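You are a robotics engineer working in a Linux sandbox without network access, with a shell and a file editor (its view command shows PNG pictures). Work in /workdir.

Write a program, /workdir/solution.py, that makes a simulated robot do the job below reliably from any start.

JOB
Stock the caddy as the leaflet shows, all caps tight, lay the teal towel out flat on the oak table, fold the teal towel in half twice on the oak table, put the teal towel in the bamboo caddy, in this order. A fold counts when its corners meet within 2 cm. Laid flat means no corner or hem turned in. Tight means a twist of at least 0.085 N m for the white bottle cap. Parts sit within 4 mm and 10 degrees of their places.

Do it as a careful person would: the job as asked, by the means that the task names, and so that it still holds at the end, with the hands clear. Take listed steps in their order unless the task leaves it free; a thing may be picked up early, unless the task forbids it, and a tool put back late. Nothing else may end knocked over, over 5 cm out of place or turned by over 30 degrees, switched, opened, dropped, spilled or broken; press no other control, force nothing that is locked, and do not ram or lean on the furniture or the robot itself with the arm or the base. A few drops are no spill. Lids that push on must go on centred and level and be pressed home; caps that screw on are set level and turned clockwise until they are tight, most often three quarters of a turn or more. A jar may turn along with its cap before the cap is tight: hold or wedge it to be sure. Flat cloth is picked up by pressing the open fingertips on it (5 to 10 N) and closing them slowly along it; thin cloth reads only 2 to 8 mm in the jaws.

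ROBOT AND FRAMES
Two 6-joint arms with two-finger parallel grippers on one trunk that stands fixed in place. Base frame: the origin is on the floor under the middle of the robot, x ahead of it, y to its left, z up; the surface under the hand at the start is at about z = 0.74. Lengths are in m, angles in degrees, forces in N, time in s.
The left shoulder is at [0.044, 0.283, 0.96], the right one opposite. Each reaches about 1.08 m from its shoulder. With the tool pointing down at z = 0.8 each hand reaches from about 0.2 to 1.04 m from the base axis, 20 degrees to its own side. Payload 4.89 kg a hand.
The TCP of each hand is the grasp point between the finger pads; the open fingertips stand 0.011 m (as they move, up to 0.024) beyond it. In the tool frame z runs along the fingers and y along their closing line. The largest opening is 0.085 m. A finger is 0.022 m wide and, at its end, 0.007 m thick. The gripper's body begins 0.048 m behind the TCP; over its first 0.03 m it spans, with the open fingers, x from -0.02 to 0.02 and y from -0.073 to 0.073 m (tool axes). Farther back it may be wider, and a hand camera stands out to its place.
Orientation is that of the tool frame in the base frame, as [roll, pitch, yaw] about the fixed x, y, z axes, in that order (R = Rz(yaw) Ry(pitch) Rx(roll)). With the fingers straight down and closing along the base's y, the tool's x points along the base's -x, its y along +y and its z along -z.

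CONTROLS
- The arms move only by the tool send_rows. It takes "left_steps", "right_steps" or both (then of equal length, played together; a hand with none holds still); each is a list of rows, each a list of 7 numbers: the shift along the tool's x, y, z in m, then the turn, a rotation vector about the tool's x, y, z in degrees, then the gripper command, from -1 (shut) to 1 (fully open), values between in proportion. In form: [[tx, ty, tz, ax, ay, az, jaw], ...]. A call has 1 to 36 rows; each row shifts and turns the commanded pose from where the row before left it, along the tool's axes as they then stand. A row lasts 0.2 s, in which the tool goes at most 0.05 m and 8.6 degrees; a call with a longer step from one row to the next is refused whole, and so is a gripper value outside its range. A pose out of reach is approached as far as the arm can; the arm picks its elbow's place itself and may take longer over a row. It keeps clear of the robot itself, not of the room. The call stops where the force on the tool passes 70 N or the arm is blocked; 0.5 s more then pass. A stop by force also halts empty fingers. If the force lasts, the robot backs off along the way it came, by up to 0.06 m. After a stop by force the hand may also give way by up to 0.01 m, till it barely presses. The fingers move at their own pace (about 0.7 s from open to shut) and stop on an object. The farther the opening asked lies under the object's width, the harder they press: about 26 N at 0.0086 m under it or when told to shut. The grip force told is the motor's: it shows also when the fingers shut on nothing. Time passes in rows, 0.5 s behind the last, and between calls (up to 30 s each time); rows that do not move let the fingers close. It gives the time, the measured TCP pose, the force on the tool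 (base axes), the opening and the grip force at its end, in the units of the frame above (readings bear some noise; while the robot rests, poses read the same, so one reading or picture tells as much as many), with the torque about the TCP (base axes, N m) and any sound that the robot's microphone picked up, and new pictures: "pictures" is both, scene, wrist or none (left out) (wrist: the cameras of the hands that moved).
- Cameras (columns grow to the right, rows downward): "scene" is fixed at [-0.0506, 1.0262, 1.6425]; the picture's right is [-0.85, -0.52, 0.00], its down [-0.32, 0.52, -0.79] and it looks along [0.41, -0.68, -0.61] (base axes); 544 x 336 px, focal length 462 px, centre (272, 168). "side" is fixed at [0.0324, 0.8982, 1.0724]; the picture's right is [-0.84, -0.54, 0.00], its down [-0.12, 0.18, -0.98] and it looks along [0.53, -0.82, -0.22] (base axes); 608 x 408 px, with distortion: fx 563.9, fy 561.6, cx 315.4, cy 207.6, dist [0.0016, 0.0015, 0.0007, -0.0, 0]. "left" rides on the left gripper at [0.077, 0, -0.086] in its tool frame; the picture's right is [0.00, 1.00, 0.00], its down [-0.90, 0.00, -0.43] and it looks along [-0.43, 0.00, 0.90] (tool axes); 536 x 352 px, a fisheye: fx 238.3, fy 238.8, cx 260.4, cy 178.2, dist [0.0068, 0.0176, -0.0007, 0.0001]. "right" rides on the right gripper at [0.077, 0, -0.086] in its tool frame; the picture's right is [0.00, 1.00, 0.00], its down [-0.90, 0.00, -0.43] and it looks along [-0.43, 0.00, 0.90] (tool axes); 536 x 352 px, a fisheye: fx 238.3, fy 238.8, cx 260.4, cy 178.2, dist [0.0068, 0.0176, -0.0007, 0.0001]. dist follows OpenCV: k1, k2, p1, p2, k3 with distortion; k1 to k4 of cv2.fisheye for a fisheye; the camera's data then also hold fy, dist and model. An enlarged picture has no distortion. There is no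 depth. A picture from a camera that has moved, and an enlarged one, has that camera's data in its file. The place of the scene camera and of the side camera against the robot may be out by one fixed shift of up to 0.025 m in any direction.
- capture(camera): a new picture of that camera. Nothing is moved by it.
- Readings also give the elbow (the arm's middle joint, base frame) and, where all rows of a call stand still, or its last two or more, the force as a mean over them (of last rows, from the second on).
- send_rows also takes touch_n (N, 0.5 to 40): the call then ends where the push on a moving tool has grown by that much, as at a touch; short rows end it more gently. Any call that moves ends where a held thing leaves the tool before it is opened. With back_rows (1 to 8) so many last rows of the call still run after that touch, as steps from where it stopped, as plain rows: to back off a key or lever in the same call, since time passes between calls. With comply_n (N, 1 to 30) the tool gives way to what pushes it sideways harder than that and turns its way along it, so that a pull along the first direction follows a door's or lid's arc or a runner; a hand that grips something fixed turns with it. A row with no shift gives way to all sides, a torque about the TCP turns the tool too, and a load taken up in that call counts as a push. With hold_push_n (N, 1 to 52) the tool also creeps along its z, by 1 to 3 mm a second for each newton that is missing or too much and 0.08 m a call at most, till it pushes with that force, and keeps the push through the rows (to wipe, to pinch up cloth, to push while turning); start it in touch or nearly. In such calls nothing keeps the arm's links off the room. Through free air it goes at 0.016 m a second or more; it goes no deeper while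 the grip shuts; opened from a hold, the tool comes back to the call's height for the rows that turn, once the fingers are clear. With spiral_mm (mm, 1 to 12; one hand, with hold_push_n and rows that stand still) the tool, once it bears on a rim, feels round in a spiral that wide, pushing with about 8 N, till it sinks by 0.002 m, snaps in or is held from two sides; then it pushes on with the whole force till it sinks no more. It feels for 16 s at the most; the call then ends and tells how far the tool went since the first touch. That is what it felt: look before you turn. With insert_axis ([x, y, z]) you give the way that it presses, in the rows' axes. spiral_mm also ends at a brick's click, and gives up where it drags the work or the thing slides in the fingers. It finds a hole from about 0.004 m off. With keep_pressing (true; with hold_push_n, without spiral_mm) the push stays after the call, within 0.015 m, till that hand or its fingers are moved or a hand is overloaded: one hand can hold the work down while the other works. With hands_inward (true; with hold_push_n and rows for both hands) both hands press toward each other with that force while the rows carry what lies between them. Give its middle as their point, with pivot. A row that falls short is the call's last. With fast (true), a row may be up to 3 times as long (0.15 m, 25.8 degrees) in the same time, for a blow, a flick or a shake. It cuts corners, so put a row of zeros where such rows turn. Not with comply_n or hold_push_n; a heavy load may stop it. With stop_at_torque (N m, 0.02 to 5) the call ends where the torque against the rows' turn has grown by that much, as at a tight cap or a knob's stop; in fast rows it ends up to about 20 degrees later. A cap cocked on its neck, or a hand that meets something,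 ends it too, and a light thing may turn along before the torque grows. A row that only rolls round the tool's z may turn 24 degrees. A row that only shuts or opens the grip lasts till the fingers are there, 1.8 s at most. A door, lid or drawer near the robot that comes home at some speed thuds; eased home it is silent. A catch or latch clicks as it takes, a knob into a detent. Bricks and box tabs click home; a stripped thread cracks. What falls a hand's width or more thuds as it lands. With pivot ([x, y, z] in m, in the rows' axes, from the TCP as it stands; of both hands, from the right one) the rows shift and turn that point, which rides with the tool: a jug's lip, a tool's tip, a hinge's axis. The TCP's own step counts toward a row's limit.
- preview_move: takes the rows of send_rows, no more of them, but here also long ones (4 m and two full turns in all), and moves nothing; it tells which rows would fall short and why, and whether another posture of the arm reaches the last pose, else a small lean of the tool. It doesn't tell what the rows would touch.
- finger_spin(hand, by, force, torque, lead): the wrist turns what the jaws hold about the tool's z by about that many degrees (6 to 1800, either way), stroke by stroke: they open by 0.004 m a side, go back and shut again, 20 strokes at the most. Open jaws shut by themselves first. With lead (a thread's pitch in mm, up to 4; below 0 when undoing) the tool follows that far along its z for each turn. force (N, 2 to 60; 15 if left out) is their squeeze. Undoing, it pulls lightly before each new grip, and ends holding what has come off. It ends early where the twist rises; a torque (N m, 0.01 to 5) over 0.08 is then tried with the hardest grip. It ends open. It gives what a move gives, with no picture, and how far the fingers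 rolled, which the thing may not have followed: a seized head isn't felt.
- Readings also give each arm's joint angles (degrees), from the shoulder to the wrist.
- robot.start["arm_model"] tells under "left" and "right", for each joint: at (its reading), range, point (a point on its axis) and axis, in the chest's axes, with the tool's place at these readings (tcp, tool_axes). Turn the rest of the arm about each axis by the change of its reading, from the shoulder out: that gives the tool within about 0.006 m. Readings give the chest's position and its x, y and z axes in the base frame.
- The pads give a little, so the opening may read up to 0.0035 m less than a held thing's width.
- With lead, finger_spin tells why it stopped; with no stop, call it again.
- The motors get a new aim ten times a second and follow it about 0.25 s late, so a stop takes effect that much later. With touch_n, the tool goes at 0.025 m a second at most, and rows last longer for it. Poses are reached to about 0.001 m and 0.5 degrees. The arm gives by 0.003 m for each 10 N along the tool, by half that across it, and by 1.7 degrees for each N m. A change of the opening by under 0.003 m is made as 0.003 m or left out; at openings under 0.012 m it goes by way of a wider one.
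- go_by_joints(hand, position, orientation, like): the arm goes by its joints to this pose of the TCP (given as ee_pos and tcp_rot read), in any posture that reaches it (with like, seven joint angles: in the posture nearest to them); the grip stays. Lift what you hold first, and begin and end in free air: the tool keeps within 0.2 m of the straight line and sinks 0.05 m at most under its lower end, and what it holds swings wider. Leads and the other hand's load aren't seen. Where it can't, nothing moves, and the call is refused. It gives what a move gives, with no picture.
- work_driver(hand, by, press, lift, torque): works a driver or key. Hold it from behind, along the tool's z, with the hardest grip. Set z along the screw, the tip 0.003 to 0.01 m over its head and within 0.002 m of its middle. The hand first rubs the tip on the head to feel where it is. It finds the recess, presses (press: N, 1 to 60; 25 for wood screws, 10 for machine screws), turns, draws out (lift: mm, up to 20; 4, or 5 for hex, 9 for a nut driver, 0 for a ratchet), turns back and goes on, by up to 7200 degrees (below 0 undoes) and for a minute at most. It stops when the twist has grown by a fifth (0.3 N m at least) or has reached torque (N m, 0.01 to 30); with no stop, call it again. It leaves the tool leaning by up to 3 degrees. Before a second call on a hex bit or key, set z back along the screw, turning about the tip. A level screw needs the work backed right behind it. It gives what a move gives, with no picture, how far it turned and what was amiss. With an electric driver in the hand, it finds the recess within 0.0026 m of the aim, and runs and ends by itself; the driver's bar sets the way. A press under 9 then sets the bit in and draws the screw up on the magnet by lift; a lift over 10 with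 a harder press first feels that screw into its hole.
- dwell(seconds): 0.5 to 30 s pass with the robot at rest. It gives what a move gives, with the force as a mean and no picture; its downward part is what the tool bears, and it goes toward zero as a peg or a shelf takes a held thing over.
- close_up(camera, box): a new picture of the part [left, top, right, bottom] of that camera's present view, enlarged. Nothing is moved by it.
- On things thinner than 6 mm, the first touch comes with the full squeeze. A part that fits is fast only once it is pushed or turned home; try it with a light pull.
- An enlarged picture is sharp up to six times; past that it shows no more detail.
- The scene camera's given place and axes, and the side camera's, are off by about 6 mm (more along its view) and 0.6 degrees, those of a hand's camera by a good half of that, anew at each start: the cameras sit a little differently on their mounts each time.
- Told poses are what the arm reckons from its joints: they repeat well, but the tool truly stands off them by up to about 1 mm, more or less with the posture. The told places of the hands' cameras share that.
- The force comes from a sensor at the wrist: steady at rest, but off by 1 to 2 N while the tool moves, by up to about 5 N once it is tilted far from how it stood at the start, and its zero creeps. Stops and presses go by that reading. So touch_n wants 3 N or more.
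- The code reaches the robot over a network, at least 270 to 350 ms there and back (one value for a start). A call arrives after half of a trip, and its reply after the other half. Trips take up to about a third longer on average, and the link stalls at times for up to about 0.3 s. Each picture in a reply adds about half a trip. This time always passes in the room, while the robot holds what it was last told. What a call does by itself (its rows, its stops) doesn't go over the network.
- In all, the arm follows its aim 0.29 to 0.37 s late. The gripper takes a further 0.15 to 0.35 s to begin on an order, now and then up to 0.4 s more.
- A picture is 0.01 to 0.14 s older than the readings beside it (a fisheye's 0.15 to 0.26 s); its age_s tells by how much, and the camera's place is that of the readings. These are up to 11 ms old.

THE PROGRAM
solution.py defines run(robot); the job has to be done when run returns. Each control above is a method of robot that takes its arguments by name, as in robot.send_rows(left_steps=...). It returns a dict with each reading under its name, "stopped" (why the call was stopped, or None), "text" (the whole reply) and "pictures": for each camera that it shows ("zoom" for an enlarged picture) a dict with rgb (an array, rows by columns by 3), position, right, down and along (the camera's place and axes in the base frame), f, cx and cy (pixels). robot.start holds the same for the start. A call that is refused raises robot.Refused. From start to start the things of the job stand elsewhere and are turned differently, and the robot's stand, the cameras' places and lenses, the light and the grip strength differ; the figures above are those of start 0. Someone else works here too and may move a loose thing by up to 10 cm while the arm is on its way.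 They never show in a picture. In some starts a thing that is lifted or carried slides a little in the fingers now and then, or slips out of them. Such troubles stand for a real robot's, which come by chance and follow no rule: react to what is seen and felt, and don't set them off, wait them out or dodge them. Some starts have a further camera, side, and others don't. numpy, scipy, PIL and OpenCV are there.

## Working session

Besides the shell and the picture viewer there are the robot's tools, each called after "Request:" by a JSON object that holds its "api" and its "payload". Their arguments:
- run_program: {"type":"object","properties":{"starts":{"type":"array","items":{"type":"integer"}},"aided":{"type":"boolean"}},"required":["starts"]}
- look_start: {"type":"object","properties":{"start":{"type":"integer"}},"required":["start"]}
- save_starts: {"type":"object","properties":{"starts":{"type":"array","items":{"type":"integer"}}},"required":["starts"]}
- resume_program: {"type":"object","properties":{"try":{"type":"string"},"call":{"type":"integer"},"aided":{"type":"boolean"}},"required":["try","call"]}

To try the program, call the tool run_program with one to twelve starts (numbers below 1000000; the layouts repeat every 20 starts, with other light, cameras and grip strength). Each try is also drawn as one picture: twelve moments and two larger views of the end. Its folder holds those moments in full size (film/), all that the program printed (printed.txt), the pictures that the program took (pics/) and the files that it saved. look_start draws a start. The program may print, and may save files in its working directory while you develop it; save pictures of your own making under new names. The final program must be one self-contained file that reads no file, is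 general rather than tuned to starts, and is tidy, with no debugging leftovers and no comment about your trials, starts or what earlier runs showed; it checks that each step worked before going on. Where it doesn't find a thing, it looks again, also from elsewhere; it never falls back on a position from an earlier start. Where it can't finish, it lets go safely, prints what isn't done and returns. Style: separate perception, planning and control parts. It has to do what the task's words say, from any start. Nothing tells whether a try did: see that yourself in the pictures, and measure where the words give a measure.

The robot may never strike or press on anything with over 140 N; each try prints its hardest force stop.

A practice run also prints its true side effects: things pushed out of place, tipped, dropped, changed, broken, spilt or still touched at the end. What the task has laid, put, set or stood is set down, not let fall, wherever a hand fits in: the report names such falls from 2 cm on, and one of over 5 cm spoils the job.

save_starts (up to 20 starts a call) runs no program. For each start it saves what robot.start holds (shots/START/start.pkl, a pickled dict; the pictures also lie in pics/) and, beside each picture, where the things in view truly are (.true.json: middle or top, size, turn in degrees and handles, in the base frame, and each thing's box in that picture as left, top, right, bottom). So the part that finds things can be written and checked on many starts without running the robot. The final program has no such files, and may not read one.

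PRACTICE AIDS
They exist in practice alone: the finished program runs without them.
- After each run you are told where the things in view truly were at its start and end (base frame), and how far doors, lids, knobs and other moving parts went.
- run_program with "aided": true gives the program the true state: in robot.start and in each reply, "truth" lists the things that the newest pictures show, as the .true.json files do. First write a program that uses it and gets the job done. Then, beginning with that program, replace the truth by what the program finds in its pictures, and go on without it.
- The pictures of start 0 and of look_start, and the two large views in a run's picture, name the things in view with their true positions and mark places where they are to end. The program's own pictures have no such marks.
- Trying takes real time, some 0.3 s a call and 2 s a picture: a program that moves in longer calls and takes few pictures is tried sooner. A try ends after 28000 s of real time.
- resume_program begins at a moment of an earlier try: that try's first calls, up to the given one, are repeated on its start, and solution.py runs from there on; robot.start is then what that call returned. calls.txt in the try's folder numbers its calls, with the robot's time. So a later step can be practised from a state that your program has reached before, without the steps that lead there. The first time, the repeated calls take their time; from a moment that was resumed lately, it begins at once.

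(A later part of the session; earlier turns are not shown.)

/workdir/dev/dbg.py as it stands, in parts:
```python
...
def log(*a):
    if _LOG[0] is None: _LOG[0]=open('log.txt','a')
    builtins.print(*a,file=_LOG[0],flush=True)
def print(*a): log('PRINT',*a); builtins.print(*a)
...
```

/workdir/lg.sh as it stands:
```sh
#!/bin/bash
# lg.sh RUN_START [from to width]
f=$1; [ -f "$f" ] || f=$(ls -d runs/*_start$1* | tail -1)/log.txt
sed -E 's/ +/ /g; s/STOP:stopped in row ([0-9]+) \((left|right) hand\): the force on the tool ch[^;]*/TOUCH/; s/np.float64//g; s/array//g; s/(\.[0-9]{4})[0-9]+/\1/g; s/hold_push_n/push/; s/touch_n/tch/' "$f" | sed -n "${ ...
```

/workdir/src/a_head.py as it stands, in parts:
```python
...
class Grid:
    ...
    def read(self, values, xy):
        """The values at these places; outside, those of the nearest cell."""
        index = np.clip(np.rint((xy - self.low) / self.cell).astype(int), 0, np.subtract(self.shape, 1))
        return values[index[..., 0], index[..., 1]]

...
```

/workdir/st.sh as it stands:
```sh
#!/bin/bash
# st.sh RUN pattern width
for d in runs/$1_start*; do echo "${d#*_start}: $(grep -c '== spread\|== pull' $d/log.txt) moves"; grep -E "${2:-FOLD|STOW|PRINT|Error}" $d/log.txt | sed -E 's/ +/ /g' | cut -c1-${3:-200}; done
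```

Request:
{"api": "run_program", "payload": {"starts": [20,22,23,26,28,31,32,33,34,35,36,39], "aided": true}}

```text
start 20: the program ran to its end; ended at 239 s after 92 calls; force stops 0; side effects: none; picture: runs/034_start20/film.png
truly, at the start (base frame, m): micellar water bottle middle [0.655, 0.315, 0.791], turned -21.0 degrees; cotton pad jar middle [0.704, 0.429, 0.773], turned -92.0 degrees; face brush middle [0.652, 0.24, 0.787], turned -131.0 degrees; white bottle cap middle [0.651, 0.1, 0.749], turned -39.0 degrees; bamboo jar lid middle [0.537, 0.36, 0.747], turned -105.0 degrees; brush cover middle [0.341, 0.321, 0.753], turned -180.0 degrees; teal towel middle [0.502, -0.344, 0.758], its own corners [[0.534, -0.282, 0.743], [0.533, -0.4, 0.743], [0.441, -0.49, 0.743], [0.466, -0.247, 0.743]], 40% lying open; oak table top [0.588, 0.03, 0.74], turned -90.0 degrees; bamboo caddy top [0.388, 0.175, 0.75], turned -90.0 degrees; leaflet middle [0.807, 0.152, 0.873], turned -89.0 degrees; dust cover middle [0.553, 0.545, 0.745], turned -90.0 degrees; bamboo caddy middle [0.428, 0.175, 0.756], turned -90.0 degrees; purple colour pan middle [0.473, 0.545, 0.745], turned -90.0 degrees; dust cover middle [0.553, 0.62, 0.745], turned -90.0 degrees; leaflet middle [0.727, 0.71, 0.873], turned -90.0 degrees
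truly, at the end (base frame, m): micellar water bottle middle [0.655, 0.315, 0.791], turned -21.0 degrees; cotton pad jar middle [0.704, 0.429, 0.773], turned -92.0 degrees; face brush middle [0.652, 0.24, 0.787], turned -131.0 degrees; white bottle cap middle [0.651, 0.1, 0.749], turned -39.0 degrees; bamboo jar lid middle [0.537, 0.36, 0.747], turned -105.0 degrees; brush cover middle [0.341, 0.321, 0.753], turned -180.0 degrees; teal towel middle [0.384, 0.193, 0.764], its own corners [[0.318, 0.238, 0.775], [0.318, 0.261, 0.763], [0.31, 0.257, 0.759], [0.312, 0.256, 0.753]], 24% lying open; oak table top [0.588, 0.03, 0.74], turned -90.0 degrees; bamboo caddy top [0.388, 0.175, 0.75], turned -90.0 degrees; bamboo caddy middle [0.428, 0.175, 0.756], turned -90.0 degrees; pink colour pan middle [0.473, 0.62, 0.745], turned -90.0 degrees; red colour pan middle [0.393, 0.62, 0.745], turned -90.0 degrees; black balm pot middle [0.473, 0.71, 0.756], turned -90.0 degrees; purple colour pan middle [0.473, 0.545, 0.745], turned -90.0 degrees; orange colour pan middle [0.393, 0.545, 0.745], turned -90.0 degrees; dust cover middle [0.553, 0.62, 0.745], turned -90.0 degrees

start 22: the program ran to its end; ended at 232 s after 87 calls; force stops 0; side effects: spa towel is still touched; picture: runs/034_start22/film.png
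truly, at the start (base frame, m): micellar water bottle middle [0.416, 0.35, 0.791], turned 89.0 degrees; cotton pad jar middle [0.379, 0.436, 0.773], turned -20.0 degrees; face brush middle [0.724, 0.352, 0.787], turned -5.0 degrees; white bottle cap middle [0.47, 0.431, 0.749], turned 93.0 degrees; bamboo jar lid middle [0.606, 0.446, 0.747], turned 156.0 degrees; brush cover middle [0.667, 0.223, 0.753], turned -99.0 degrees; teal towel middle [0.608, -0.428, 0.761], its own corners [[0.632, -0.336, 0.743], [0.667, -0.448, 0.743], [0.651, -0.488, 0.754], [0.537, -0.365, 0.743]], 34% lying open; oak table top [0.638, 0.03, 0.74], turned -90.0 degrees; bamboo caddy top [0.438, 0.175, 0.75], turned -90.0 degrees; leaflet middle [0.864, 0.184, 0.873], turned -90.0 degrees; bamboo caddy middle [0.478, 0.175, 0.756], turned -90.0 degrees; dust cover middle [0.603, 0.545, 0.745], turned -90.0 degrees; purple colour pan middle [0.523, 0.545, 0.745], turned -90.0 degrees; dust cover middle [0.603, 0.62, 0.745], turned -90.0 degrees; orange colour pan middle [0.443, 0.545, 0.745], turned -90.0 degrees; pink colour pan middle [0.523, 0.62, 0.745], turned -90.0 degrees
truly, at the end (base frame, m): micellar water bottle middle [0.416, 0.35, 0.791], turned 89.0 degrees; cotton pad jar middle [0.379, 0.436, 0.773], turned -20.0 degrees; face brush middle [0.724, 0.352, 0.787], turned -5.0 degrees; white bottle cap middle [0.47, 0.431, 0.749], turned 93.0 degrees; bamboo jar lid middle [0.606, 0.446, 0.747], turned 156.0 degrees; brush cover middle [0.667, 0.223, 0.753], turned -99.0 degrees; teal towel middle [0.525, -0.176, 0.747], its own corners [[0.462, -0.302, 0.743], [0.469, -0.318, 0.748], [0.462, -0.026, 0.75], [0.456, -0.033, 0.745]], 47% lying open; oak table top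 [0.638, 0.03, 0.74], turned -90.0 degrees; bamboo caddy top [0.438, 0.175, 0.75], turned -90.0 degrees; hair claw middle [0.518, -0.63, 0.792], turned -20.0 degrees; orange colour pan middle [0.443, 0.545, 0.745], turned -90.0 degrees; purple colour pan middle [0.523, 0.545, 0.745], turned -90.0 degrees; dust cover middle [0.368, 0.545, 0.745], turned -90.0 degrees; yellow dish middle [0.673, -0.62, 0.751], turned -90.0 degrees; cream pot middle [0.408, -0.64, 0.785], turned -90.0 degrees; red colour pan middle [0.443, 0.62, 0.745], turned -90.0 degrees
~~~~~~~~~~~^^^^^^^^^^^^^^^^^^^^^^^^^^^
  File "solution.py", line 1798, in g
    r=f(*a,**k)
  File "solution.py", line 1798, in g
    r=f(*a,**k)
  File "solution.py", line 1727, in fold_second
    raise Setback("the fingers took only one layer")
<run_path>.Setback: the fingers took only one layer

start 23: the program ran to its end; ended at 274 s after 103 calls; force stops 0; side effects: none; picture: runs/034_start23/film.png
truly, at the start (base frame, m): micellar water bottle middle [0.475, 0.453, 0.791], turned 126.0 degrees; cotton pad jar middle [0.624, 0.426, 0.773], turned -106.0 degrees; face brush middle [0.73, 0.29, 0.787], turned -58.0 degrees; white bottle cap middle [0.554, 0.438, 0.749], turned 43.0 degrees; bamboo jar lid middle [0.716, 0.421, 0.747], turned -23.0 degrees; brush cover middle [0.73, 0.145, 0.753], turned -118.0 degrees; teal towel middle [0.629, -0.336, 0.759], its own corners [[0.657, -0.256, 0.743], [0.651, -0.38, 0.743], [0.59, -0.483, 0.765], [0.593, -0.241, 0.743]], 36% lying open; oak table top [0.688, 0.08, 0.74], turned -90.0 degrees; bamboo caddy top [0.488, 0.225, 0.75], turned -90.0 degrees; bamboo caddy middle [0.528, 0.225, 0.756], turned -90.0 degrees; leaflet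 middle [0.899, 0.211, 0.873], turned -89.0 degrees; dust cover middle [0.653, 0.595, 0.745], turned -90.0 degrees; purple colour pan middle [0.573, 0.595, 0.745], turned -90.0 degrees; orange colour pan middle [0.493, 0.595, 0.745], turned -90.0 degrees; dust cover middle [0.653, 0.67, 0.745], turned -90.0 degrees; pink colour pan middle [0.573, 0.67, 0.745], turned -90.0 degrees
truly, at the end (base frame, m): micellar water bottle middle [0.475, 0.453, 0.791], turned 126.0 degrees; cotton pad jar middle [0.624, 0.426, 0.773], turned -106.0 degrees; face brush middle [0.73, 0.29, 0.787], turned -58.0 degrees; white bottle cap middle [0.554, 0.438, 0.749], turned 43.0 degrees; bamboo jar lid middle [0.716, 0.421, 0.747], turned -23.0 degrees; brush cover middle [0.73, 0.145, 0.753], turned -118.0 degrees; teal towel middle [0.49, 0.239, 0.766], its own corners [[0.42, 0.287, 0.753], [0.416, 0.284, 0.777], [0.425, 0.3, 0.761], [0.417, 0.3, 0.754]], 24% lying open; oak table top [0.688, 0.08, 0.74], turned -90.0 degrees; bamboo caddy top [0.488, 0.225, 0.75], turned -90.0 degrees; bamboo caddy middle [0.528, 0.225, 0.756], turned -90.0 degrees; orange colour pan middle [0.493, 0.595, 0.745], turned -90.0 degrees; dust cover middle [0.418, 0.595, 0.745], turned -90.0 degrees; red colour pan middle [0.493, 0.67, 0.745], turned -90.0 degrees; dust cover middle [0.418, 0.67, 0.745], turned -90.0 degrees; purple colour pan middle [0.573, 0.595, 0.745], turned -90.0 degrees; pink colour pan middle [0.573, 0.67, 0.745], turned -90.0 degrees

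start 26: the program ran to its end; ended at 228 s after 88 calls; force stops 0; side effects: spa towel is still touched; picture: runs/034_start26/film.png
truly, at the start (base frame, m): micellar water bottle middle [0.606, 0.348, 0.791], turned -39.0 degrees; cotton pad jar middle [0.464, 0.365, 0.773], turned 171.0 degrees; face brush middle [0.625, 0.256, 0.787], turned 60.0 degrees; white bottle cap middle [0.576, 0.431, 0.749], turned -61.0 degrees; bamboo jar lid middle [0.339, 0.449, 0.747], turned 106.0 degrees; brush cover middle [0.624, 0.157, 0.753], turned -166.0 degrees; teal towel middle [0.564, -0.401, 0.76], its own corners [[0.588, -0.311, 0.745], [0.612, -0.447, 0.743], [0.567, -0.538, 0.784], [0.474, -0.309, 0.743]], 39% lying open; oak table top [0.588, 0.03, 0.74], turned -90.0 degrees; bamboo caddy top [0.388, 0.175, 0.75], turned -90.0 degrees; leaflet middle [0.784, 0.086, 0.873], turned -93.0 degrees; dust cover middle [0.553, 0.545, 0.745], turned -90.0 degrees; bamboo caddy middle [0.428, 0.175, 0.756], turned -90.0 degrees; purple colour pan middle [0.473, 0.545, 0.745], turned -90.0 degrees; dust cover middle [0.553, 0.62, 0.745], turned -90.0 degrees; orange colour pan middle [0.393, 0.545, 0.745], turned -90.0 degrees; pink colour pan middle [0.473, 0.62, 0.745], turned -90.0 degrees
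truly, at the end (base frame, m): micellar water bottle middle [0.606, 0.348, 0.791], turned -39.0 degrees; cotton pad jar middle [0.464, 0.365, 0.773], turned 171.0 degrees; face brush middle [0.625, 0.256, 0.787], turned 60.0 degrees; white bottle cap middle [0.576, 0.431, 0.749], turned -61.0 degrees; bamboo jar lid middle [0.339, 0.449, 0.747], turned 106.0 degrees; brush cover middle [0.624, 0.157, 0.753], turned -166.0 degrees; teal towel middle [0.494, -0.13, 0.747], its own corners [[0.43, 0.018, 0.743], [0.44, -0.27, 0.744], [0.454, -0.28, 0.753], [0.42, 0.008, 0.751]], 46% lying open; oak table top [0.588, 0.03, 0.74], turned -90.0 degrees; bamboo caddy top [0.388, 0.175, 0.75], turned -90.0 degrees; purple colour pan middle [0.473, 0.545, 0.745], turned -90.0 degrees; orange colour pan middle [0.393, 0.545, 0.745], turned -90.0 degrees; dust cover middle [0.553, 0.545, 0.745], turned -90.0 degrees; dust cover middle [0.318, 0.545, 0.745], turned -90.0 degrees; pink colour pan middle [0.473, 0.62, 0.745], turned -90.0 degrees; hair claw middle [0.468, -0.63, 0.792], turned -20.0 degrees; red colour pan middle [0.393, 0.62, 0.745], turned -90.0 degrees
~~~~~~~~~~~^^^^^^^^^^^^^^^^^^^^^^^^^^^
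  File "solution.py", line 1798, in g
    r=f(*a,**k)
  File "solution.py", line 1798, in g
    r=f(*a,**k)
  File "solution.py", line 1727, in fold_second
    raise Setback("the fingers took only one layer")
<run_path>.Setback: the fingers took only one layer

start 28: the program ran to its end; ended at 180 s after 72 calls; force stops 0; side effects: spa towel is still touched; picture: runs/034_start28/film.png
truly, at the start (base frame, m): micellar water bottle middle [0.634, 0.338, 0.791], turned 43.0 degrees; cotton pad jar middle [0.716, 0.218, 0.773], turned -112.0 degrees; face brush middle [0.566, 0.354, 0.787], turned 61.0 degrees; white bottle cap middle [0.673, 0.088, 0.749], turned 155.0 degrees; bamboo jar lid middle [0.491, 0.371, 0.747], turned -48.0 degrees; brush cover middle [0.411, 0.281, 0.753], turned 94.0 degrees; teal towel middle [0.562, -0.438, 0.76], its own corners [[0.58, -0.358, 0.747], [0.605, -0.484, 0.743], [0.553, -0.584, 0.775], [0.467, -0.343, 0.743]], 40% lying open; oak table top [0.638, -0.02, 0.74], turned -90.0 degrees; bamboo caddy top [0.438, 0.125, 0.75], turned -90.0 degrees; bamboo caddy middle [0.478, 0.125, 0.756], turned -90.0 degrees; leaflet middle [0.867, 0.12, 0.873], turned -90.0 degrees; dust cover middle [0.603, 0.495, 0.745], turned -90.0 degrees; purple colour pan middle [0.523, 0.495, 0.745], turned -90.0 degrees; yellow dish middle [0.673, -0.67, 0.751], turned -90.0 degrees; orange colour pan middle [0.443, 0.495, 0.745], turned -90.0 degrees; hair claw middle [0.518, -0.68, 0.792], turned -20.0 degrees
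truly, at the end (base frame, m): micellar water bottle middle [0.634, 0.338, 0.791], turned 43.0 degrees; cotton pad jar middle [0.716, 0.218, 0.773], turned -112.0 degrees; face brush middle [0.566, 0.354, 0.787], turned 61.0 degrees; white bottle cap middle [0.673, 0.088, 0.749], turned 155.0 degrees; bamboo jar lid middle [0.491, 0.371, 0.747], turned -48.0 degrees; brush cover middle [0.411, 0.281, 0.753], turned 94.0 degrees; teal towel middle [0.522, -0.228, 0.746], its own corners [[0.458, -0.086, 0.743], [0.469, -0.367, 0.743], [0.465, -0.377, 0.744], [0.449, -0.084, 0.747]], 46% lying open; oak table top [0.638, -0.02, 0.74], turned -90.0 degrees; bamboo caddy top [0.438, 0.125, 0.75], turned -90.0 degrees; orange colour pan middle [0.443, 0.495, 0.745], turned -90.0 degrees; hair claw middle [0.518, -0.68, 0.792], turned -20.0 degrees; purple colour pan middle [0.523, 0.495, 0.745], turned -90.0 degrees; dust cover middle [0.368, 0.495, 0.745], turned -90.0 degrees; red colour pan middle [0.443, 0.57, 0.745], turned -90.0 degrees; yellow dish middle [0.673, -0.67, 0.751], turned -90.0 degrees; cream pot middle [0.408, -0.69, 0.785], turned -90.0 degrees
~~~~~~~~~~~^^^^^^^^^^^^^^^^^^^^^^^^^^^
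  File "solution.py", line 1798, in g
    r=f(*a,**k)
  File "solution.py", line 1798, in g
    r=f(*a,**k)
  File "solution.py", line 1727, in fold_second
    raise Setback("the fingers took only one layer")
<run_path>.Setback: the fingers took only one layer

start 31: the program ran to its end; ended at 230 s after 88 calls; force stops 0; side effects: none; picture: runs/034_start31/film.png
truly, at the start (base frame, m): micellar water bottle middle [0.474, 0.37, 0.791], turned 86.0 degrees; cotton pad jar middle [0.372, 0.32, 0.773], turned -80.0 degrees; face brush middle [0.755, 0.228, 0.787], turned 85.0 degrees; white bottle cap middle [0.563, 0.289, 0.749], turned 32.0 degrees; bamboo jar lid middle [0.717, 0.29, 0.747], turned -88.0 degrees; brush cover middle [0.752, -0.005, 0.753], turned 151.0 degrees; teal towel middle [0.632, -0.411, 0.758], its own corners [[0.645, -0.332, 0.743], [0.68, -0.452, 0.742], [0.623, -0.578, 0.744], [0.536, -0.317, 0.743]], 41% lying open; oak table top [0.688, -0.02, 0.74], turned -90.0 degrees; bamboo caddy top [0.488, 0.125, 0.75], turned -90.0 degrees; bamboo caddy middle [0.528, 0.125, 0.756], turned -90.0 degrees; purple colour pan middle [0.573, 0.495, 0.745], turned -90.0 degrees; dust cover middle [0.653, 0.495, 0.745], turned -90.0 degrees; leaflet middle [0.916, 0.097, 0.873], turned -90.0 degrees; orange colour pan middle [0.493, 0.495, 0.745], turned -90.0 degrees; dust cover middle [0.418, 0.495, 0.745], turned -90.0 degrees; pink colour pan middle [0.573, 0.57, 0.745], turned -90.0 degrees
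truly, at the end (base frame, m): micellar water bottle middle [0.474, 0.37, 0.791], turned 86.0 degrees; cotton pad jar middle [0.372, 0.32, 0.773], turned -80.0 degrees; face brush middle [0.755, 0.228, 0.787], turned 85.0 degrees; white bottle cap middle [0.563, 0.289, 0.749], turned 32.0 degrees; bamboo jar lid middle [0.717, 0.29, 0.747], turned -88.0 degrees; brush cover middle [0.752, -0.005, 0.753], turned 151.0 degrees; teal towel middle [0.484, 0.138, 0.762], its own corners [[0.414, 0.205, 0.753], [0.414, 0.188, 0.771], [0.412, 0.204, 0.766], [0.409, 0.21, 0.762]], 26% lying open; oak table top [0.688, -0.02, 0.74], turned -90.0 degrees; bamboo caddy top [0.488, 0.125, 0.75], turned -90.0 degrees; bamboo caddy middle [0.528, 0.125, 0.756], turned -90.0 degrees; red colour pan middle [0.493, 0.57, 0.745], turned -90.0 degrees; dust cover middle [0.418, 0.57, 0.745], turned -90.0 degrees; black balm pot middle [0.573, 0.66, 0.756], turned -90.0 degrees; purple travel pot middle [0.493, 0.755, 0.756], turned -90.0 degrees; pink colour pan middle [0.573, 0.57, 0.745], turned -90.0 degrees; orange colour pan middle [0.493, 0.495, 0.745], turned -90.0 degrees

start 32: the program ran to its end; ended at 222 s after 85 calls; force stops 0; side effects: spa towel is still touched; picture: runs/034_start32/film.png
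truly, at the start (base frame, m): micellar water bottle middle [0.43, 0.517, 0.791], turned 133.0 degrees; cotton pad jar middle [0.286, 0.494, 0.773], turned 103.0 degrees; face brush middle [0.352, 0.486, 0.787], turned -170.0 degrees; white bottle cap middle [0.605, 0.467, 0.749], turned -53.0 degrees; bamboo jar lid middle [0.601, 0.276, 0.747], turned 114.0 degrees; brush cover middle [0.508, 0.451, 0.753], turned -149.0 degrees; teal towel middle [0.49, -0.3, 0.758], its own corners [[0.51, -0.215, 0.743], [0.539, -0.342, 0.742], [0.477, -0.433, 0.785], [0.399, -0.198, 0.743]], 40% lying open; oak table top [0.538, 0.13, 0.74], turned -90.0 degrees; bamboo caddy top [0.338, 0.275, 0.75], turned -90.0 degrees; bamboo caddy middle [0.378, 0.275, 0.756], turned -90.0 degrees; leaflet middle [0.767, 0.248, 0.873], turned -87.0 degrees; dust cover middle [0.503, 0.645, 0.745], turned -90.0 degrees; purple colour pan middle [0.423, 0.645, 0.745], turned -90.0 degrees; orange colour pan middle [0.343, 0.645, 0.745], turned -90.0 degrees; dust cover middle [0.503, 0.72, 0.745], turned -90.0 degrees; pink colour pan middle [0.423, 0.72, 0.745], turned -90.0 degrees
truly, at the end (base frame, m): micellar water bottle middle [0.43, 0.517, 0.791], turned 133.0 degrees; cotton pad jar middle [0.286, 0.494, 0.773], turned 103.0 degrees; face brush middle [0.352, 0.486, 0.787], turned -170.0 degrees; white bottle cap middle [0.605, 0.467, 0.749], turned -53.0 degrees; bamboo jar lid middle [0.601, 0.276, 0.747], turned 114.0 degrees; brush cover middle [0.508, 0.451, 0.753], turned -149.0 degrees; teal towel middle [0.339, 0.253, 0.817], its own corners [[0.28, 0.269, 0.8], [0.285, 0.28, 0.841], [0.273, 0.282, 0.824], [0.265, 0.276, 0.815]], 13% lying open; oak table top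 [0.538, 0.13, 0.74], turned -90.0 degrees; bamboo caddy top [0.338, 0.275, 0.75], turned -90.0 degrees; bamboo caddy middle [0.378, 0.275, 0.756], turned -90.0 degrees; purple colour pan middle [0.423, 0.645, 0.745], turned -90.0 degrees; dust cover middle [0.503, 0.645, 0.745], turned -90.0 degrees; pink colour pan middle [0.423, 0.72, 0.745], turned -90.0 degrees; orange colour pan middle [0.343, 0.645, 0.745], turned -90.0 degrees; dust cover middle [0.503, 0.72, 0.745], turned -90.0 degrees; red colour pan middle [0.343, 0.72, 0.745], turned -90.0 degrees
e 1798, in g
    r=f(*a,**k)
  File "solution.py", line 1751, in stow
    rig.move({"right": path}, step=0.015)
    ~~~~~~~~^^^^^^^^^^^^^^^^^^^^^^^^^^^^^
  File "solution.py", line 1104, in move
    raise Setback(self.stopped or "a pose was out of reach")
<run_path>.Setback: a pose was out of reach

start 33: the program ran to its end; ended at 226 s after 92 calls; force stops 0; side effects: none; picture: runs/034_start33/film.png
truly, at the start (base frame, m): micellar water bottle middle [0.375, 0.412, 0.791], turned -90.0 degrees; cotton pad jar middle [0.524, 0.446, 0.773], turned -149.0 degrees; face brush middle [0.66, 0.207, 0.787], turned -68.0 degrees; white bottle cap middle [0.715, 0.348, 0.749], turned -73.0 degrees; bamboo jar lid middle [0.685, 0.417, 0.747], turned 91.0 degrees; brush cover middle [0.727, 0.283, 0.753], turned 7.0 degrees; teal towel middle [0.599, -0.371, 0.759], its own corners [[0.597, -0.296, 0.743], [0.652, -0.407, 0.742], [0.651, -0.484, 0.782], [0.472, -0.309, 0.744]], 37% lying open; oak table top [0.638, 0.08, 0.74], turned -90.0 degrees; bamboo caddy top [0.438, 0.225, 0.75], turned -90.0 degrees; bamboo caddy middle [0.478, 0.225, 0.756], turned -90.0 degrees; leaflet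 middle [0.86, 0.273, 0.873], turned -91.0 degrees; purple colour pan middle [0.523, 0.595, 0.745], turned -90.0 degrees; orange colour pan middle [0.443, 0.595, 0.745], turned -90.0 degrees; dust cover middle [0.603, 0.595, 0.745], turned -90.0 degrees
truly, at the end (base frame, m): micellar water bottle middle [0.375, 0.412, 0.791], turned -90.0 degrees; cotton pad jar middle [0.524, 0.446, 0.773], turned -149.0 degrees; face brush middle [0.66, 0.207, 0.787], turned -68.0 degrees; white bottle cap middle [0.715, 0.348, 0.749], turned -73.0 degrees; bamboo jar lid middle [0.685, 0.417, 0.747], turned 91.0 degrees; brush cover middle [0.727, 0.283, 0.753], turned 7.0 degrees; teal towel middle [0.442, 0.252, 0.767], its own corners [[0.376, 0.279, 0.753], [0.37, 0.301, 0.782], [0.371, 0.315, 0.759], [0.367, 0.319, 0.753]], 24% lying open; oak table top [0.638, 0.08, 0.74], turned -90.0 degrees; bamboo caddy top [0.438, 0.225, 0.75], turned -90.0 degrees; bamboo caddy middle [0.478, 0.225, 0.756], turned -90.0 degrees; orange colour pan middle [0.443, 0.595, 0.745], turned -90.0 degrees; red colour pan middle [0.443, 0.67, 0.745], turned -90.0 degrees; purple colour pan middle [0.523, 0.595, 0.745], turned -90.0 degrees; pink colour pan middle [0.523, 0.67, 0.745], turned -90.0 degrees; dust cover middle [0.368, 0.595, 0.745], turned -90.0 degrees; dust cover middle [0.368, 0.67, 0.745], turned -90.0 degrees

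start 34: the program ran to its end; ended at 145 s after 56 calls; force stops 0; side effects: spa towel is still touched; picture: runs/034_start34/film.png
truly, at the start (base frame, m): micellar water bottle middle [0.379, 0.349, 0.791], turned 95.0 degrees; cotton pad jar middle [0.282, 0.269, 0.773], turned 152.0 degrees; face brush middle [0.611, 0.207, 0.787], turned -147.0 degrees; white bottle cap middle [0.292, 0.395, 0.749], turned 94.0 degrees; bamboo jar lid middle [0.508, 0.289, 0.747], turned 109.0 degrees; brush cover middle [0.609, 0.079, 0.753], turned -39.0 degrees; teal towel middle [0.465, -0.381, 0.759], its own corners [[0.485, -0.31, 0.743], [0.504, -0.431, 0.743], [0.42, -0.526, 0.744], [0.418, -0.266, 0.743]], 38% lying open; oak table top [0.538, -0.02, 0.74], turned -90.0 degrees; bamboo caddy top [0.431, 0.007, 0.75], turned 16.0 degrees; leaflet middle [0.767, 0.12, 0.873], turned -90.0 degrees; bamboo caddy middle [0.42, 0.046, 0.756], turned 16.0 degrees; yellow dish middle [0.573, -0.67, 0.751], turned -90.0 degrees; pink shorts middle [0.752, -0.709, 0.776], its own corners (two of the hem, then the upper outer ends) [[0.706, -0.699, 0.744], [0.715, -0.829, 0.744], [0.82, -0.828, 0.748], [0.845, -0.679, 0.745]], the middle of its top edge [0.772, -0.785, 0.744], 18% lying open; dust cover middle [0.503, 0.495, 0.745], turned -90.0 degrees; laundry basket middle [0.758, -0.73, 0.782], turned -90.0 degrees
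truly, at the end (base frame, m): micellar water bottle middle [0.379, 0.349, 0.791], turned 95.0 degrees; cotton pad jar middle [0.282, 0.269, 0.773], turned 152.0 degrees; face brush middle [0.611, 0.207, 0.787], turned -147.0 degrees; white bottle cap middle [0.292, 0.395, 0.749], turned 94.0 degrees; bamboo jar lid middle [0.508, 0.289, 0.747], turned 109.0 degrees; brush cover middle [0.609, 0.079, 0.753], turned -39.0 degrees; teal towel middle [0.496, -0.368, 0.747], its own corners [[0.432, -0.223, 0.743], [0.446, -0.508, 0.743], [0.445, -0.511, 0.761], [0.422, -0.221, 0.746]], 47% lying open; oak table top [0.538, -0.02, 0.74], turned -90.0 degrees; bamboo caddy top [0.431, 0.007, 0.75], turned 16.0 degrees; yellow dish middle [0.573, -0.67, 0.751], turned -90.0 degrees; hair claw middle [0.418, -0.68, 0.792], turned -20.0 degrees; folded purple shorts middle [0.361, -0.748, 0.748], turned -91.0 degrees; cream pot middle [0.308, -0.69, 0.785], turned -90.0 degrees; folded blue shorts middle [0.369, -0.745, 0.764], turned -89.0 degrees; purple colour pan middle [0.423, 0.495, 0.745], turned -90.0 degrees; dust cover middle [0.503, 0.495, 0.745], turned -90.0 degrees
~~~~~~~~~~~^^^^^^^^^^^^^^^^^^^^^^^^^^^
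  File "solution.py", line 1798, in g
    r=f(*a,**k)
  File "solution.py", line 1798, in g
    r=f(*a,**k)
  File "solution.py", line 1727, in fold_second
    raise Setback("the fingers took only one layer")
<run_path>.Setback: the fingers took only one layer

start 35: the program ran to its end; ended at 241 s after 96 calls; force stops 0; side effects: none; picture: runs/034_start35/film.png
truly, at the start (base frame, m): micellar water bottle middle [0.344, 0.355, 0.791], turned 87.0 degrees; cotton pad jar middle [0.586, 0.43, 0.773], turned 80.0 degrees; face brush middle [0.656, 0.234, 0.787], turned 137.0 degrees; white bottle cap middle [0.465, 0.397, 0.749], turned 44.0 degrees; bamboo jar lid middle [0.653, 0.322, 0.747], turned 17.0 degrees; brush cover middle [0.582, 0.327, 0.753], turned -1.0 degrees; teal towel middle [0.551, -0.411, 0.761], its own corners [[0.591, -0.33, 0.743], [0.6, -0.451, 0.743], [0.568, -0.542, 0.792], [0.451, -0.325, 0.743]], 36% lying open; oak table top [0.588, 0.03, 0.74], turned -90.0 degrees; bamboo caddy top [0.388, 0.175, 0.75], turned -90.0 degrees; bamboo caddy middle [0.428, 0.175, 0.756], turned -90.0 degrees; leaflet middle [0.811, 0.18, 0.873], turned -92.0 degrees; purple colour pan middle [0.473, 0.545, 0.745], turned -90.0 degrees; dust cover middle [0.553, 0.545, 0.745], turned -90.0 degrees; orange colour pan middle [0.393, 0.545, 0.745], turned -90.0 degrees; hair claw middle [0.468, -0.63, 0.792], turned -20.0 degrees
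truly, at the end (base frame, m): micellar water bottle middle [0.344, 0.355, 0.791], turned 87.0 degrees; cotton pad jar middle [0.586, 0.43, 0.773], turned 80.0 degrees; face brush middle [0.656, 0.234, 0.787], turned 137.0 degrees; white bottle cap middle [0.465, 0.397, 0.749], turned 44.0 degrees; bamboo jar lid middle [0.653, 0.322, 0.747], turned 17.0 degrees; brush cover middle [0.582, 0.327, 0.753], turned -1.0 degrees; teal towel middle [0.393, 0.198, 0.765], its own corners [[0.335, 0.264, 0.753], [0.327, 0.253, 0.771], [0.325, 0.269, 0.765], [0.319, 0.269, 0.759]], 26% lying open; oak table top [0.588, 0.03, 0.74], turned -90.0 degrees; bamboo caddy top [0.388, 0.175, 0.75], turned -90.0 degrees; bamboo caddy middle [0.428, 0.175, 0.756], turned -90.0 degrees; pink colour pan middle [0.473, 0.62, 0.745], turned -90.0 degrees; red colour pan middle [0.393, 0.62, 0.745], turned -90.0 degrees; black balm pot middle [0.473, 0.71, 0.756], turned -90.0 degrees; purple colour pan middle [0.473, 0.545, 0.745], turned -90.0 degrees; orange colour pan middle [0.393, 0.545, 0.745], turned -90.0 degrees; dust cover middle [0.553, 0.62, 0.745], turned -90.0 degrees

start 36: the program ran to its end; ended at 220 s after 87 calls; force stops 0; side effects: none; picture: runs/034_start36/film.png
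truly, at the start (base frame, m): micellar water bottle middle [0.365, 0.393, 0.791], turned -43.0 degrees; cotton pad jar middle [0.574, 0.368, 0.773], turned 98.0 degrees; face brush middle [0.553, 0.283, 0.787], turned -174.0 degrees; white bottle cap middle [0.444, 0.284, 0.749], turned 5.0 degrees; bamboo jar lid middle [0.628, 0.152, 0.747], turned 105.0 degrees; brush cover middle [0.468, 0.335, 0.753], turned -158.0 degrees; teal towel middle [0.568, -0.451, 0.758], its own corners [[0.582, -0.362, 0.743], [0.615, -0.49, 0.742], [0.572, -0.587, 0.782], [0.477, -0.356, 0.743]], 39% lying open; oak table top [0.588, -0.02, 0.74], turned -90.0 degrees; bamboo caddy top [0.388, 0.125, 0.75], turned -90.0 degrees; bamboo caddy middle [0.428, 0.125, 0.756], turned -90.0 degrees; leaflet middle [0.811, 0.065, 0.873], turned -92.0 degrees; dust cover middle [0.553, 0.495, 0.745], turned -90.0 degrees; purple colour pan middle [0.473, 0.495, 0.745], turned -90.0 degrees
truly, at the end (base frame, m): micellar water bottle middle [0.365, 0.393, 0.791], turned -43.0 degrees; cotton pad jar middle [0.574, 0.368, 0.773], turned 98.0 degrees; face brush middle [0.553, 0.283, 0.787], turned -174.0 degrees; white bottle cap middle [0.444, 0.284, 0.749], turned 5.0 degrees; bamboo jar lid middle [0.628, 0.152, 0.747], turned 105.0 degrees; brush cover middle [0.468, 0.335, 0.753], turned -158.0 degrees; teal towel middle [0.388, 0.138, 0.764], its own corners [[0.33, 0.211, 0.753], [0.32, 0.194, 0.771], [0.321, 0.21, 0.766], [0.323, 0.217, 0.761]], 25% lying open; oak table top [0.588, -0.02, 0.74], turned -90.0 degrees; bamboo caddy top [0.388, 0.125, 0.75], turned -90.0 degrees; bamboo caddy middle [0.428, 0.125, 0.756], turned -90.0 degrees; black balm pot middle [0.473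, 0.66, 0.756], turned -90.0 degrees; pink colour pan middle [0.473, 0.57, 0.745], turned -90.0 degrees; red colour pan middle [0.393, 0.57, 0.745], turned -90.0 degrees; dust cover middle [0.553, 0.57, 0.745], turned -90.0 degrees; purple colour pan middle [0.473, 0.495, 0.745], turned -90.0 degrees; purple travel pot middle [0.393, 0.755, 0.756], turned -90.0 degrees

start 39: the program ran to its end; ended at 226 s after 93 calls; force stops 0; side effects: none; picture: runs/034_start39/film.png
truly, at the start (base frame, m): micellar water bottle middle [0.303, 0.336, 0.791], turned 69.0 degrees; cotton pad jar middle [0.597, 0.365, 0.773], turned 28.0 degrees; face brush middle [0.663, 0.206, 0.787], turned -130.0 degrees; white bottle cap middle [0.346, 0.413, 0.749], turned -25.0 degrees; bamboo jar lid middle [0.473, 0.365, 0.747], turned 118.0 degrees; brush cover middle [0.657, 0.269, 0.753], turned -37.0 degrees; teal towel middle [0.551, -0.383, 0.76], its own corners [[0.572, -0.296, 0.743], [0.595, -0.427, 0.742], [0.55, -0.436, 0.779], [0.476, -0.276, 0.743]], 35% lying open; oak table top [0.588, 0.08, 0.74], turned -90.0 degrees; bamboo caddy top [0.501, 0.099, 0.75], turned 10.0 degrees; leaflet middle [0.817, 0.22, 0.873], turned -90.0 degrees; dust cover middle [0.553, 0.595, 0.745], turned -90.0 degrees; bamboo caddy middle [0.494, 0.138, 0.756], turned 10.0 degrees; purple colour pan middle [0.473, 0.595, 0.745], turned -90.0 degrees; orange colour pan middle [0.393, 0.595, 0.745], turned -90.0 degrees; dust cover middle [0.553, 0.67, 0.745], turned -90.0 degrees; pink colour pan middle [0.473, 0.67, 0.745], turned -90.0 degrees
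truly, at the end (base frame, m): micellar water bottle middle [0.303, 0.336, 0.791], turned 69.0 degrees; cotton pad jar middle [0.597, 0.365, 0.773], turned 28.0 degrees; face brush middle [0.663, 0.206, 0.787], turned -130.0 degrees; white bottle cap middle [0.346, 0.413, 0.749], turned -25.0 degrees; bamboo jar lid middle [0.473, 0.365, 0.747], turned 118.0 degrees; brush cover middle [0.657, 0.269, 0.753], turned -37.0 degrees; teal towel middle [0.491, 0.097, 0.764], its own corners [[0.46, 0.031, 0.753], [0.478, 0.017, 0.792], [0.432, 0.027, 0.766], [0.429, 0.015, 0.757]], 27% lying open; oak table top [0.588, 0.08, 0.74], turned -90.0 degrees; bamboo caddy top [0.501, 0.098, 0.75], turned 10.0 degrees; bamboo caddy middle [0.494, 0.138, 0.756], turned 10.0 degrees; purple colour pan middle [0.473, 0.595, 0.745], turned -90.0 degrees; pink colour pan middle [0.473, 0.67, 0.745], turned -90.0 degrees; orange colour pan middle [0.393, 0.595, 0.745], turned -90.0 degrees; red colour pan middle [0.393, 0.67, 0.745], turned -90.0 degrees; dust cover middle [0.553, 0.595, 0.745], turned -90.0 degrees; black balm pot middle [0.473, 0.76, 0.756], turned -90.0 degrees
```

```bash
cd /workdir && ./st.sh 034 'FOLD|STOW|PRINT|Setback:' 150
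```

```text
20: 2 moves
 FOLD twist 0
 FOLD1 top-bottom L [1. 5. 6.] R [-10. 2. 9.] box [145. 299. 151. 296.] area 0.489
 FOLD2 spread 17 rel(across,along,z) [[1, 5, 6], [8, 11, 9], [14, -6, 21]] z0 0.743 box [154. 157. 144. 140.] area 0.243
 STOW spread 23 rel(across,along,z) [[-2, 1, 6], [6, 5, 10], [6, -18, 22]] z0 0.753 box [150. 134. 144. 140.] area 0.221 mid [-0. 19.]
22: 3 moves
 FOLD twist 0
 FOLD1 top-bottom L [5. 7. 5.] R [-9. 10. 4.] box [143. 302. 150. 296.] area 0.488
<run_path>.Setback: the fingers took only one layer
23: 3 moves
 FOLD twist 0
 FOLD1 top-bottom L [ 6. -1. 5.] R [7. 1. 6.] box [145. 299. 145. 295.] area 0.477
 FOLD2 spread 20 rel(across,along,z) [[6, -1, 5], [17, 0, 12], [5, -16, 16]] z0 0.743 box [161. 148. 147. 146.] area 0.247
 STOW spread 18 rel(across,along,z) [[-3, 13, 1], [5, 13, 8], [-4, -3, 24]] z0 0.753 box [153. 134. 159. 138.] area 0.231 mid [ 7. 15.]
26: 3 moves
 FOLD twist 0
 FOLD1 top-bottom L [-10. -10. 9.] R [ 4. -8. 7.] box [151. 303. 143. 296.] area 0.490
<run_path>.Setback: the fingers took only one layer
28: 2 moves
 FOLD twist 5
 FOLD1 top-bottom L [-8. 2. 4.] R [-9. 1. 5.] box [150. 300. 152. 293.] area 0.497
<run_path>.Setback: the fingers took only one layer
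31: 2 moves
 FOLD twist 0
 FOLD1 top-bottom L [-9. -1. 8.] R [-6. -2. 6.] box [150. 298. 149. 295.] area 0.495
 FOLD2 spread 17 rel(across,along,z) [[-9, 0, 8], [-4, 2, 12], [-2, -15, 18]] z0 0.743 box [150. 150. 144. 143.] area 0.238
 STOW spread 23 rel(across,along,z) [[-5, 5, 9], [-2, -1, 13], [0, -17, 18]] z0 0.753 box [143. 143. 147. 143.] area 0.230 mid [-3. 13.]
32: 2 moves
 FOLD twist 0
 FOLD1 top-bottom L [-17. -2. 7.] R [-14. -2. 1.] box [150. 298. 151. 296.] area 0.498
 FOLD2 spread 18 rel(across,along,z) [[-17, -3, 8], [-10, 1, 12], [-4, -16, 18]] z0 0.743 box [158. 151. 152. 141.] area 0.249
<run_path>.Setback: a pose was out of reach
33: 2 moves
 FOLD twist 0
 FOLD1 top-bottom L [-9. 1. 7.] R [-11. -1. 3.] box [151. 299. 150. 295.] area 0.494
 FOLD2 spread 18 rel(across,along,z) [[-10, 0, 8], [-3, 1, 13], [0, -15, 19]] z0 0.743 box [161. 150. 144. 141.] area 0.244
 STOW spread 41 rel(across,along,z) [[-9, 40, 0], [-5, 36, 6], [-6, 22, 29]] z0 0.753 box [159. 131. 149. 132.] area 0.222 mid [ 8. 26.]
34: 1 moves
 FOLD twist 5
 FOLD1 top-bottom L [-10. 3. 3.] R [-6. 3. 5.] box [152. 299. 151. 294.] area 0.498
<run_path>.Setback: the fingers took only one layer
35: 2 moves
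 FOLD twist 5
 FOLD1 top-bottom L [-15. 3. 9.] R [-9. 1. 4.] box [152. 300. 150. 296.] area 0.499
 FOLD2 spread 21 rel(across,along,z) [[-15, 3, 10], [-4, 5, 13], [-2, -12, 18]] z0 0.743 box [161. 151. 151. 143.] area 0.251
 STOW spread 18 rel(across,along,z) [[-16, 5, 6], [-10, 5, 12], [-8, -11, 18]] z0 0.753 box [156. 146. 154. 138.] area 0.240 mid [ 5. 23.]
36: 2 moves
 FOLD twist 0
 FOLD1 top-bottom L [-7. -1. 11.] R [-5. -1. 5.] box [150. 300. 151. 294.] area 0.496
 FOLD2 spread 17 rel(across,along,z) [[-7, -1, 9], [0, 1, 13], [-1, -16, 19]] z0 0.743 box [151. 150. 143. 141.] area 0.236
 STOW spread 23 rel(across,along,z) [[-7, 6, 8], [-9, -1, 13], [-10, -17, 18]] z0 0.753 box [141. 145. 151. 140.] area 0.229 mid [ 0. 13.]
39: 2 moves
 FOLD twist 5
 FOLD1 top-bottom L [-10. 4. 9.] R [-10. 1. 4.] box [151. 300. 150. 295.] area 0.498
 FOLD2 spread 59 rel(across,along,z) [[-10, 4, 9], [0, 0, 14], [-26, -53, 14]] z0 0.743 box [151. 171. 149. 150.] area 0.261
 STOW spread 49 rel(across,along,z) [[-11, 33, 4], [1, 28, 13], [-17, -15, 39]] z0 0.753 box [150. 143. 148. 148.] area 0.239 mid [ 1. 10.]
```

```bash
cd /workdir
cat > an1.py <<'E'
import sys,re,glob,numpy as np
np.set_printoptions(precision=0,suppress=True)
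for d in sorted(glob.glob(f'runs/{sys.argv[1]}_start*')):
    L=open(d+'/log.txt').read().split('\n')
    for k,l in enumerate(L):
        if l.startswith('== fold_first'):
            c=np.array(eval(L[k-1][L[k-1].index('[['):])); o=np.argsort(-c[:,1]).reshape(2,2); o=[h[np.argsort(-c[h,0])] for h in o]
            g=[m for m in L[k:] if 'hold_push' in m][0]; P=[np.array(eval('['+','.join(m.split())+']')) for m in re.findall(r'[lr] \[([^\]]*)\]',g)]
            way=[m for m in L[:k] if m.startswith('== spread')][-1][-2:]
            print(d[-2:],way,*[f"len {np.linalg.norm(c[h[0]]-c[h[1]])*1000:.0f} z{(c[h,2]-.743)*1000} off {(p-c[h].mean(0))[:2]*1000}" for h,p in zip(o,P)],re.findall(r'F\[[^\]]*\]| w[.0-9]+| g[.0-9]+',g),[m[20:62] for m in L[k:] if 'FOLD1' in m][:1])
E
python3 an1.py 034 | sed "s/'//g; s/  */ /g"; for s in 22 28 34 31 39; do ./lg.sh $s | grep -A7 '== fold_second' | grep -E 'tch|push' | cut -c1-110; done
```

```text
20 -1 len 296 z[0. 0.] off [ -6. -22.] len 287 z[4. 4.] off [-3. 22.] [F[1.5, 0.4, 8.7], w0.0048, g20.5, F[1.3, 1.8, 7.8], w0.0067, g10.2] [L [1. 5. 6.] R [-10. 2. 9.] box [145. ]
22 1 len 296 z[0. 0.] off [ -7. -22.] len 296 z[0. 4.] off [-4. 21.] [F[0.0, -2.0, 8.3], w0.0068, g7.9, F[1.1, 0.1, 7.9], w0.0043, g26.0] [L [5. 7. 5.] R [-9. 10. 4.] box [143. 302]
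23 1 len 293 z[0. 0.] off [ -7. -23.] len 295 z[0. 0.] off [-6. 22.] [F[-0.8, 0.0, 7.4], w0.004, g39.1, F[1.1, -0.1, 9.0], w0.004, g39.0] [L [ 6. -1. 5.] R [7. 1. 6.] box [145. 299]
26 1 len 295 z[1. 2.] off [ -4. -23.] len 292 z[0. 2.] off [-6. 21.] [F[1.2, 0.3, 8.2], w0.0043, g23.2, F[2.6, -1.4, 7.2], w0.0065, g5.8] [L [-10. -10. 9.] R [ 4. -8. 7.] box [15]
28 -1 len 291 z[2. 1.] off [ -3. -23.] len 296 z[0. 1.] off [-5. 19.] [F[0.9, -1.2, 7.6], w0.006, g7.5, F[2.4, 1.1, 8.1], w0.0044, g21.6] [L [-8. 2. 4.] R [-9. 1. 5.] box [150. ]
31 -1 len 294 z[6. 1.] off [ -0. -23.] len 294 z[0. 2.] off [-6. 21.] [F[1.0, -1.0, 7.6], w0.0038, g30.0, F[1.2, 1.2, 7.5], w0.0038, g29.9] [L [-9. -1. 8.] R [-6. -2. 6.] box [150. ]
32 -1 len 293 z[0. 1.] off [ -5. -22.] len 294 z[0. 0.] off [-7. 22.] [F[1.8, 0.6, 6.5], w0.004, g42.0, F[1.7, -0.9, 8.8], w0.004, g42.3] [L [-17. -2. 7.] R [-14. -2. 1.] box ]
33 -1 len 290 z[0. 0.] off [ -3. -25.] len 295 z[0. 0.] off [-5. 22.] [F[0.3, 0.1, 8.2], w0.0038, g38.8, F[2.0, 0.6, 8.7], w0.0035, g38.7] [L [-9. 1. 7.] R [-11. -1. 3.] box [15]
34 -1 len 296 z[0. 0.] off [ -5. -21.] len 292 z[6. 1.] off [-4. 21.] [F[0.9, 0.2, 8.0], w0.0041, g41.9, F[0.7, -0.1, 7.9], w0.0041, g41.8] [L [-10. 3. 3.] R [-6. 3. 5.] box [15]
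35 -1 len 292 z[4. 1.] off [ -1. -23.] len 294 z[0. 0.] off [-6. 21.] [F[0.6, -1.1, 6.9], w0.0044, g23.7, F[0.9, 0.5, 7.9], w0.0044, g23.5] [L [-15. 3. 9.] R [-9. 1. 4.] box [15]
36 -1 len 292 z[0. 2.] off [ -3. -24.] len 291 z[1. 0.] off [-5. 22.] [F[0.6, -0.2, 9.1], w0.0039, g29.9, F[2.0, 1.4, 7.7], w0.0045, g18.6] [L [-7. -1. 11.] R [-5. -1. 5.] box [150. ]
39 -1 len 291 z[0. 1.] off [ -5. -23.] len 296 z[0. 0.] off [-6. 21.] [F[1.5, 0.6, 8.5], w0.004, g33.5, F[1.2, -1.6, 8.0], w0.004, g34.2] [L [-10. 4. 9.] R [-10. 1. 4.] box ]
86 t229 r [ 0.5231 -0.2825 0.7687] y-1 F[0.2, 0.4, 2.9] T0.0 w0.0452 g0.7 tch=4 TOUCH; the commanded pose now 
87 t232 r [ 0.5237 -0.2825 0.7699] y-1 F[0.3, 0.2, 10.1] T0.01 w0.0049 g25.5 push=9 
69 t172 r [ 0.5202 -0.3345 0.769 ] y-1 F[-0.3, 0.1, 2.5] T0.0 w0.0455 g0.5 tch=4 TOUCH; the commanded pose now
70 t175 r [ 0.5211 -0.3348 0.7701] y-1 F[0.3, -0.8, 8.4] T0.0 w0.0055 g13.3 push=9 
55 t142 r [ 0.4957 -0.4719 0.7692] y-0 F[-0.6, 0.0, 3.5] T0.01 w0.0452 g0.1 tch=4 TOUCH; the commanded pose no
56 t145 r [ 0.4961 -0.4719 0.7705] y-0 F[0.4, -0.5, 8.7] T-0.01 w0.0044 g41.7 push=9 
66 t172 r [ 0.5716 -0.3337 0.7692] y-1 F[-1.2, 0.0, 3.3] T-0.01 w0.0455 g0.0 tch=4 TOUCH; the commanded pose n
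67 t174 r [ 0.5721 -0.3337 0.7707] y-1 F[0.5, -0.2, 9.6] T0.01 w0.0084 g22.4 push=9 
71 t174 r [ 0.4948 -0.3715 0.7687] y-0 F[0.1, -0.5, 3.5] T0.03 w0.0451 g0.2 tch=4 TOUCH; the commanded pose no
72 t176 r [ 0.4949 -0.371 0.7706] y-0 F[1.9, 0.3, 8.3] T0.04 w0.0063 g27.6 push=9 
```

```bash
cd /workdir && cat > zs.py <<'E'
import glob,cv2,sys,numpy as np
run=sys.argv[1]; H=int(sys.argv[3]) if len(sys.argv)>3 else 250
rows=[]
for s in sys.argv[2].split(','):
    r=[]
    for f in sorted(glob.glob(f'runs/{run}_start{s}/z*.png'),key=lambda f:int(f.split('_')[-1][:-4]))[-3:]:
        im=cv2.imread(f); k=min(H/im.shape[0],1.3*H/im.shape[1]); im=cv2.resize(im,None,fx=k,fy=k,interpolation=cv2.INTER_AREA); im=np.pad(im,((0,H-im.shape[0]),(0,0),(0,0)))
        r.append(cv2.putText(im,s+' '+f.split('/z')[-1][:-4],(4,16),0,0.5,(0,255,255),1))
    rows.append(np.hstack(r))
w=max(r.shape[1] for r in rows); rows=[np.pad(r,((0,0),(0,w-r.shape[1]),(0,0))) for r in rows]+[np.zeros((H,w,3),np.uint8)]*(len(rows)%2)
cv2.imwrite('v/m.png',np.vstack([np.hstack(rows[k:k+2]) for k in range(0,len(rows),2)]))
E
python3 zs.py 034 20,23,31,33,36,39
```

```text
(no output)
```

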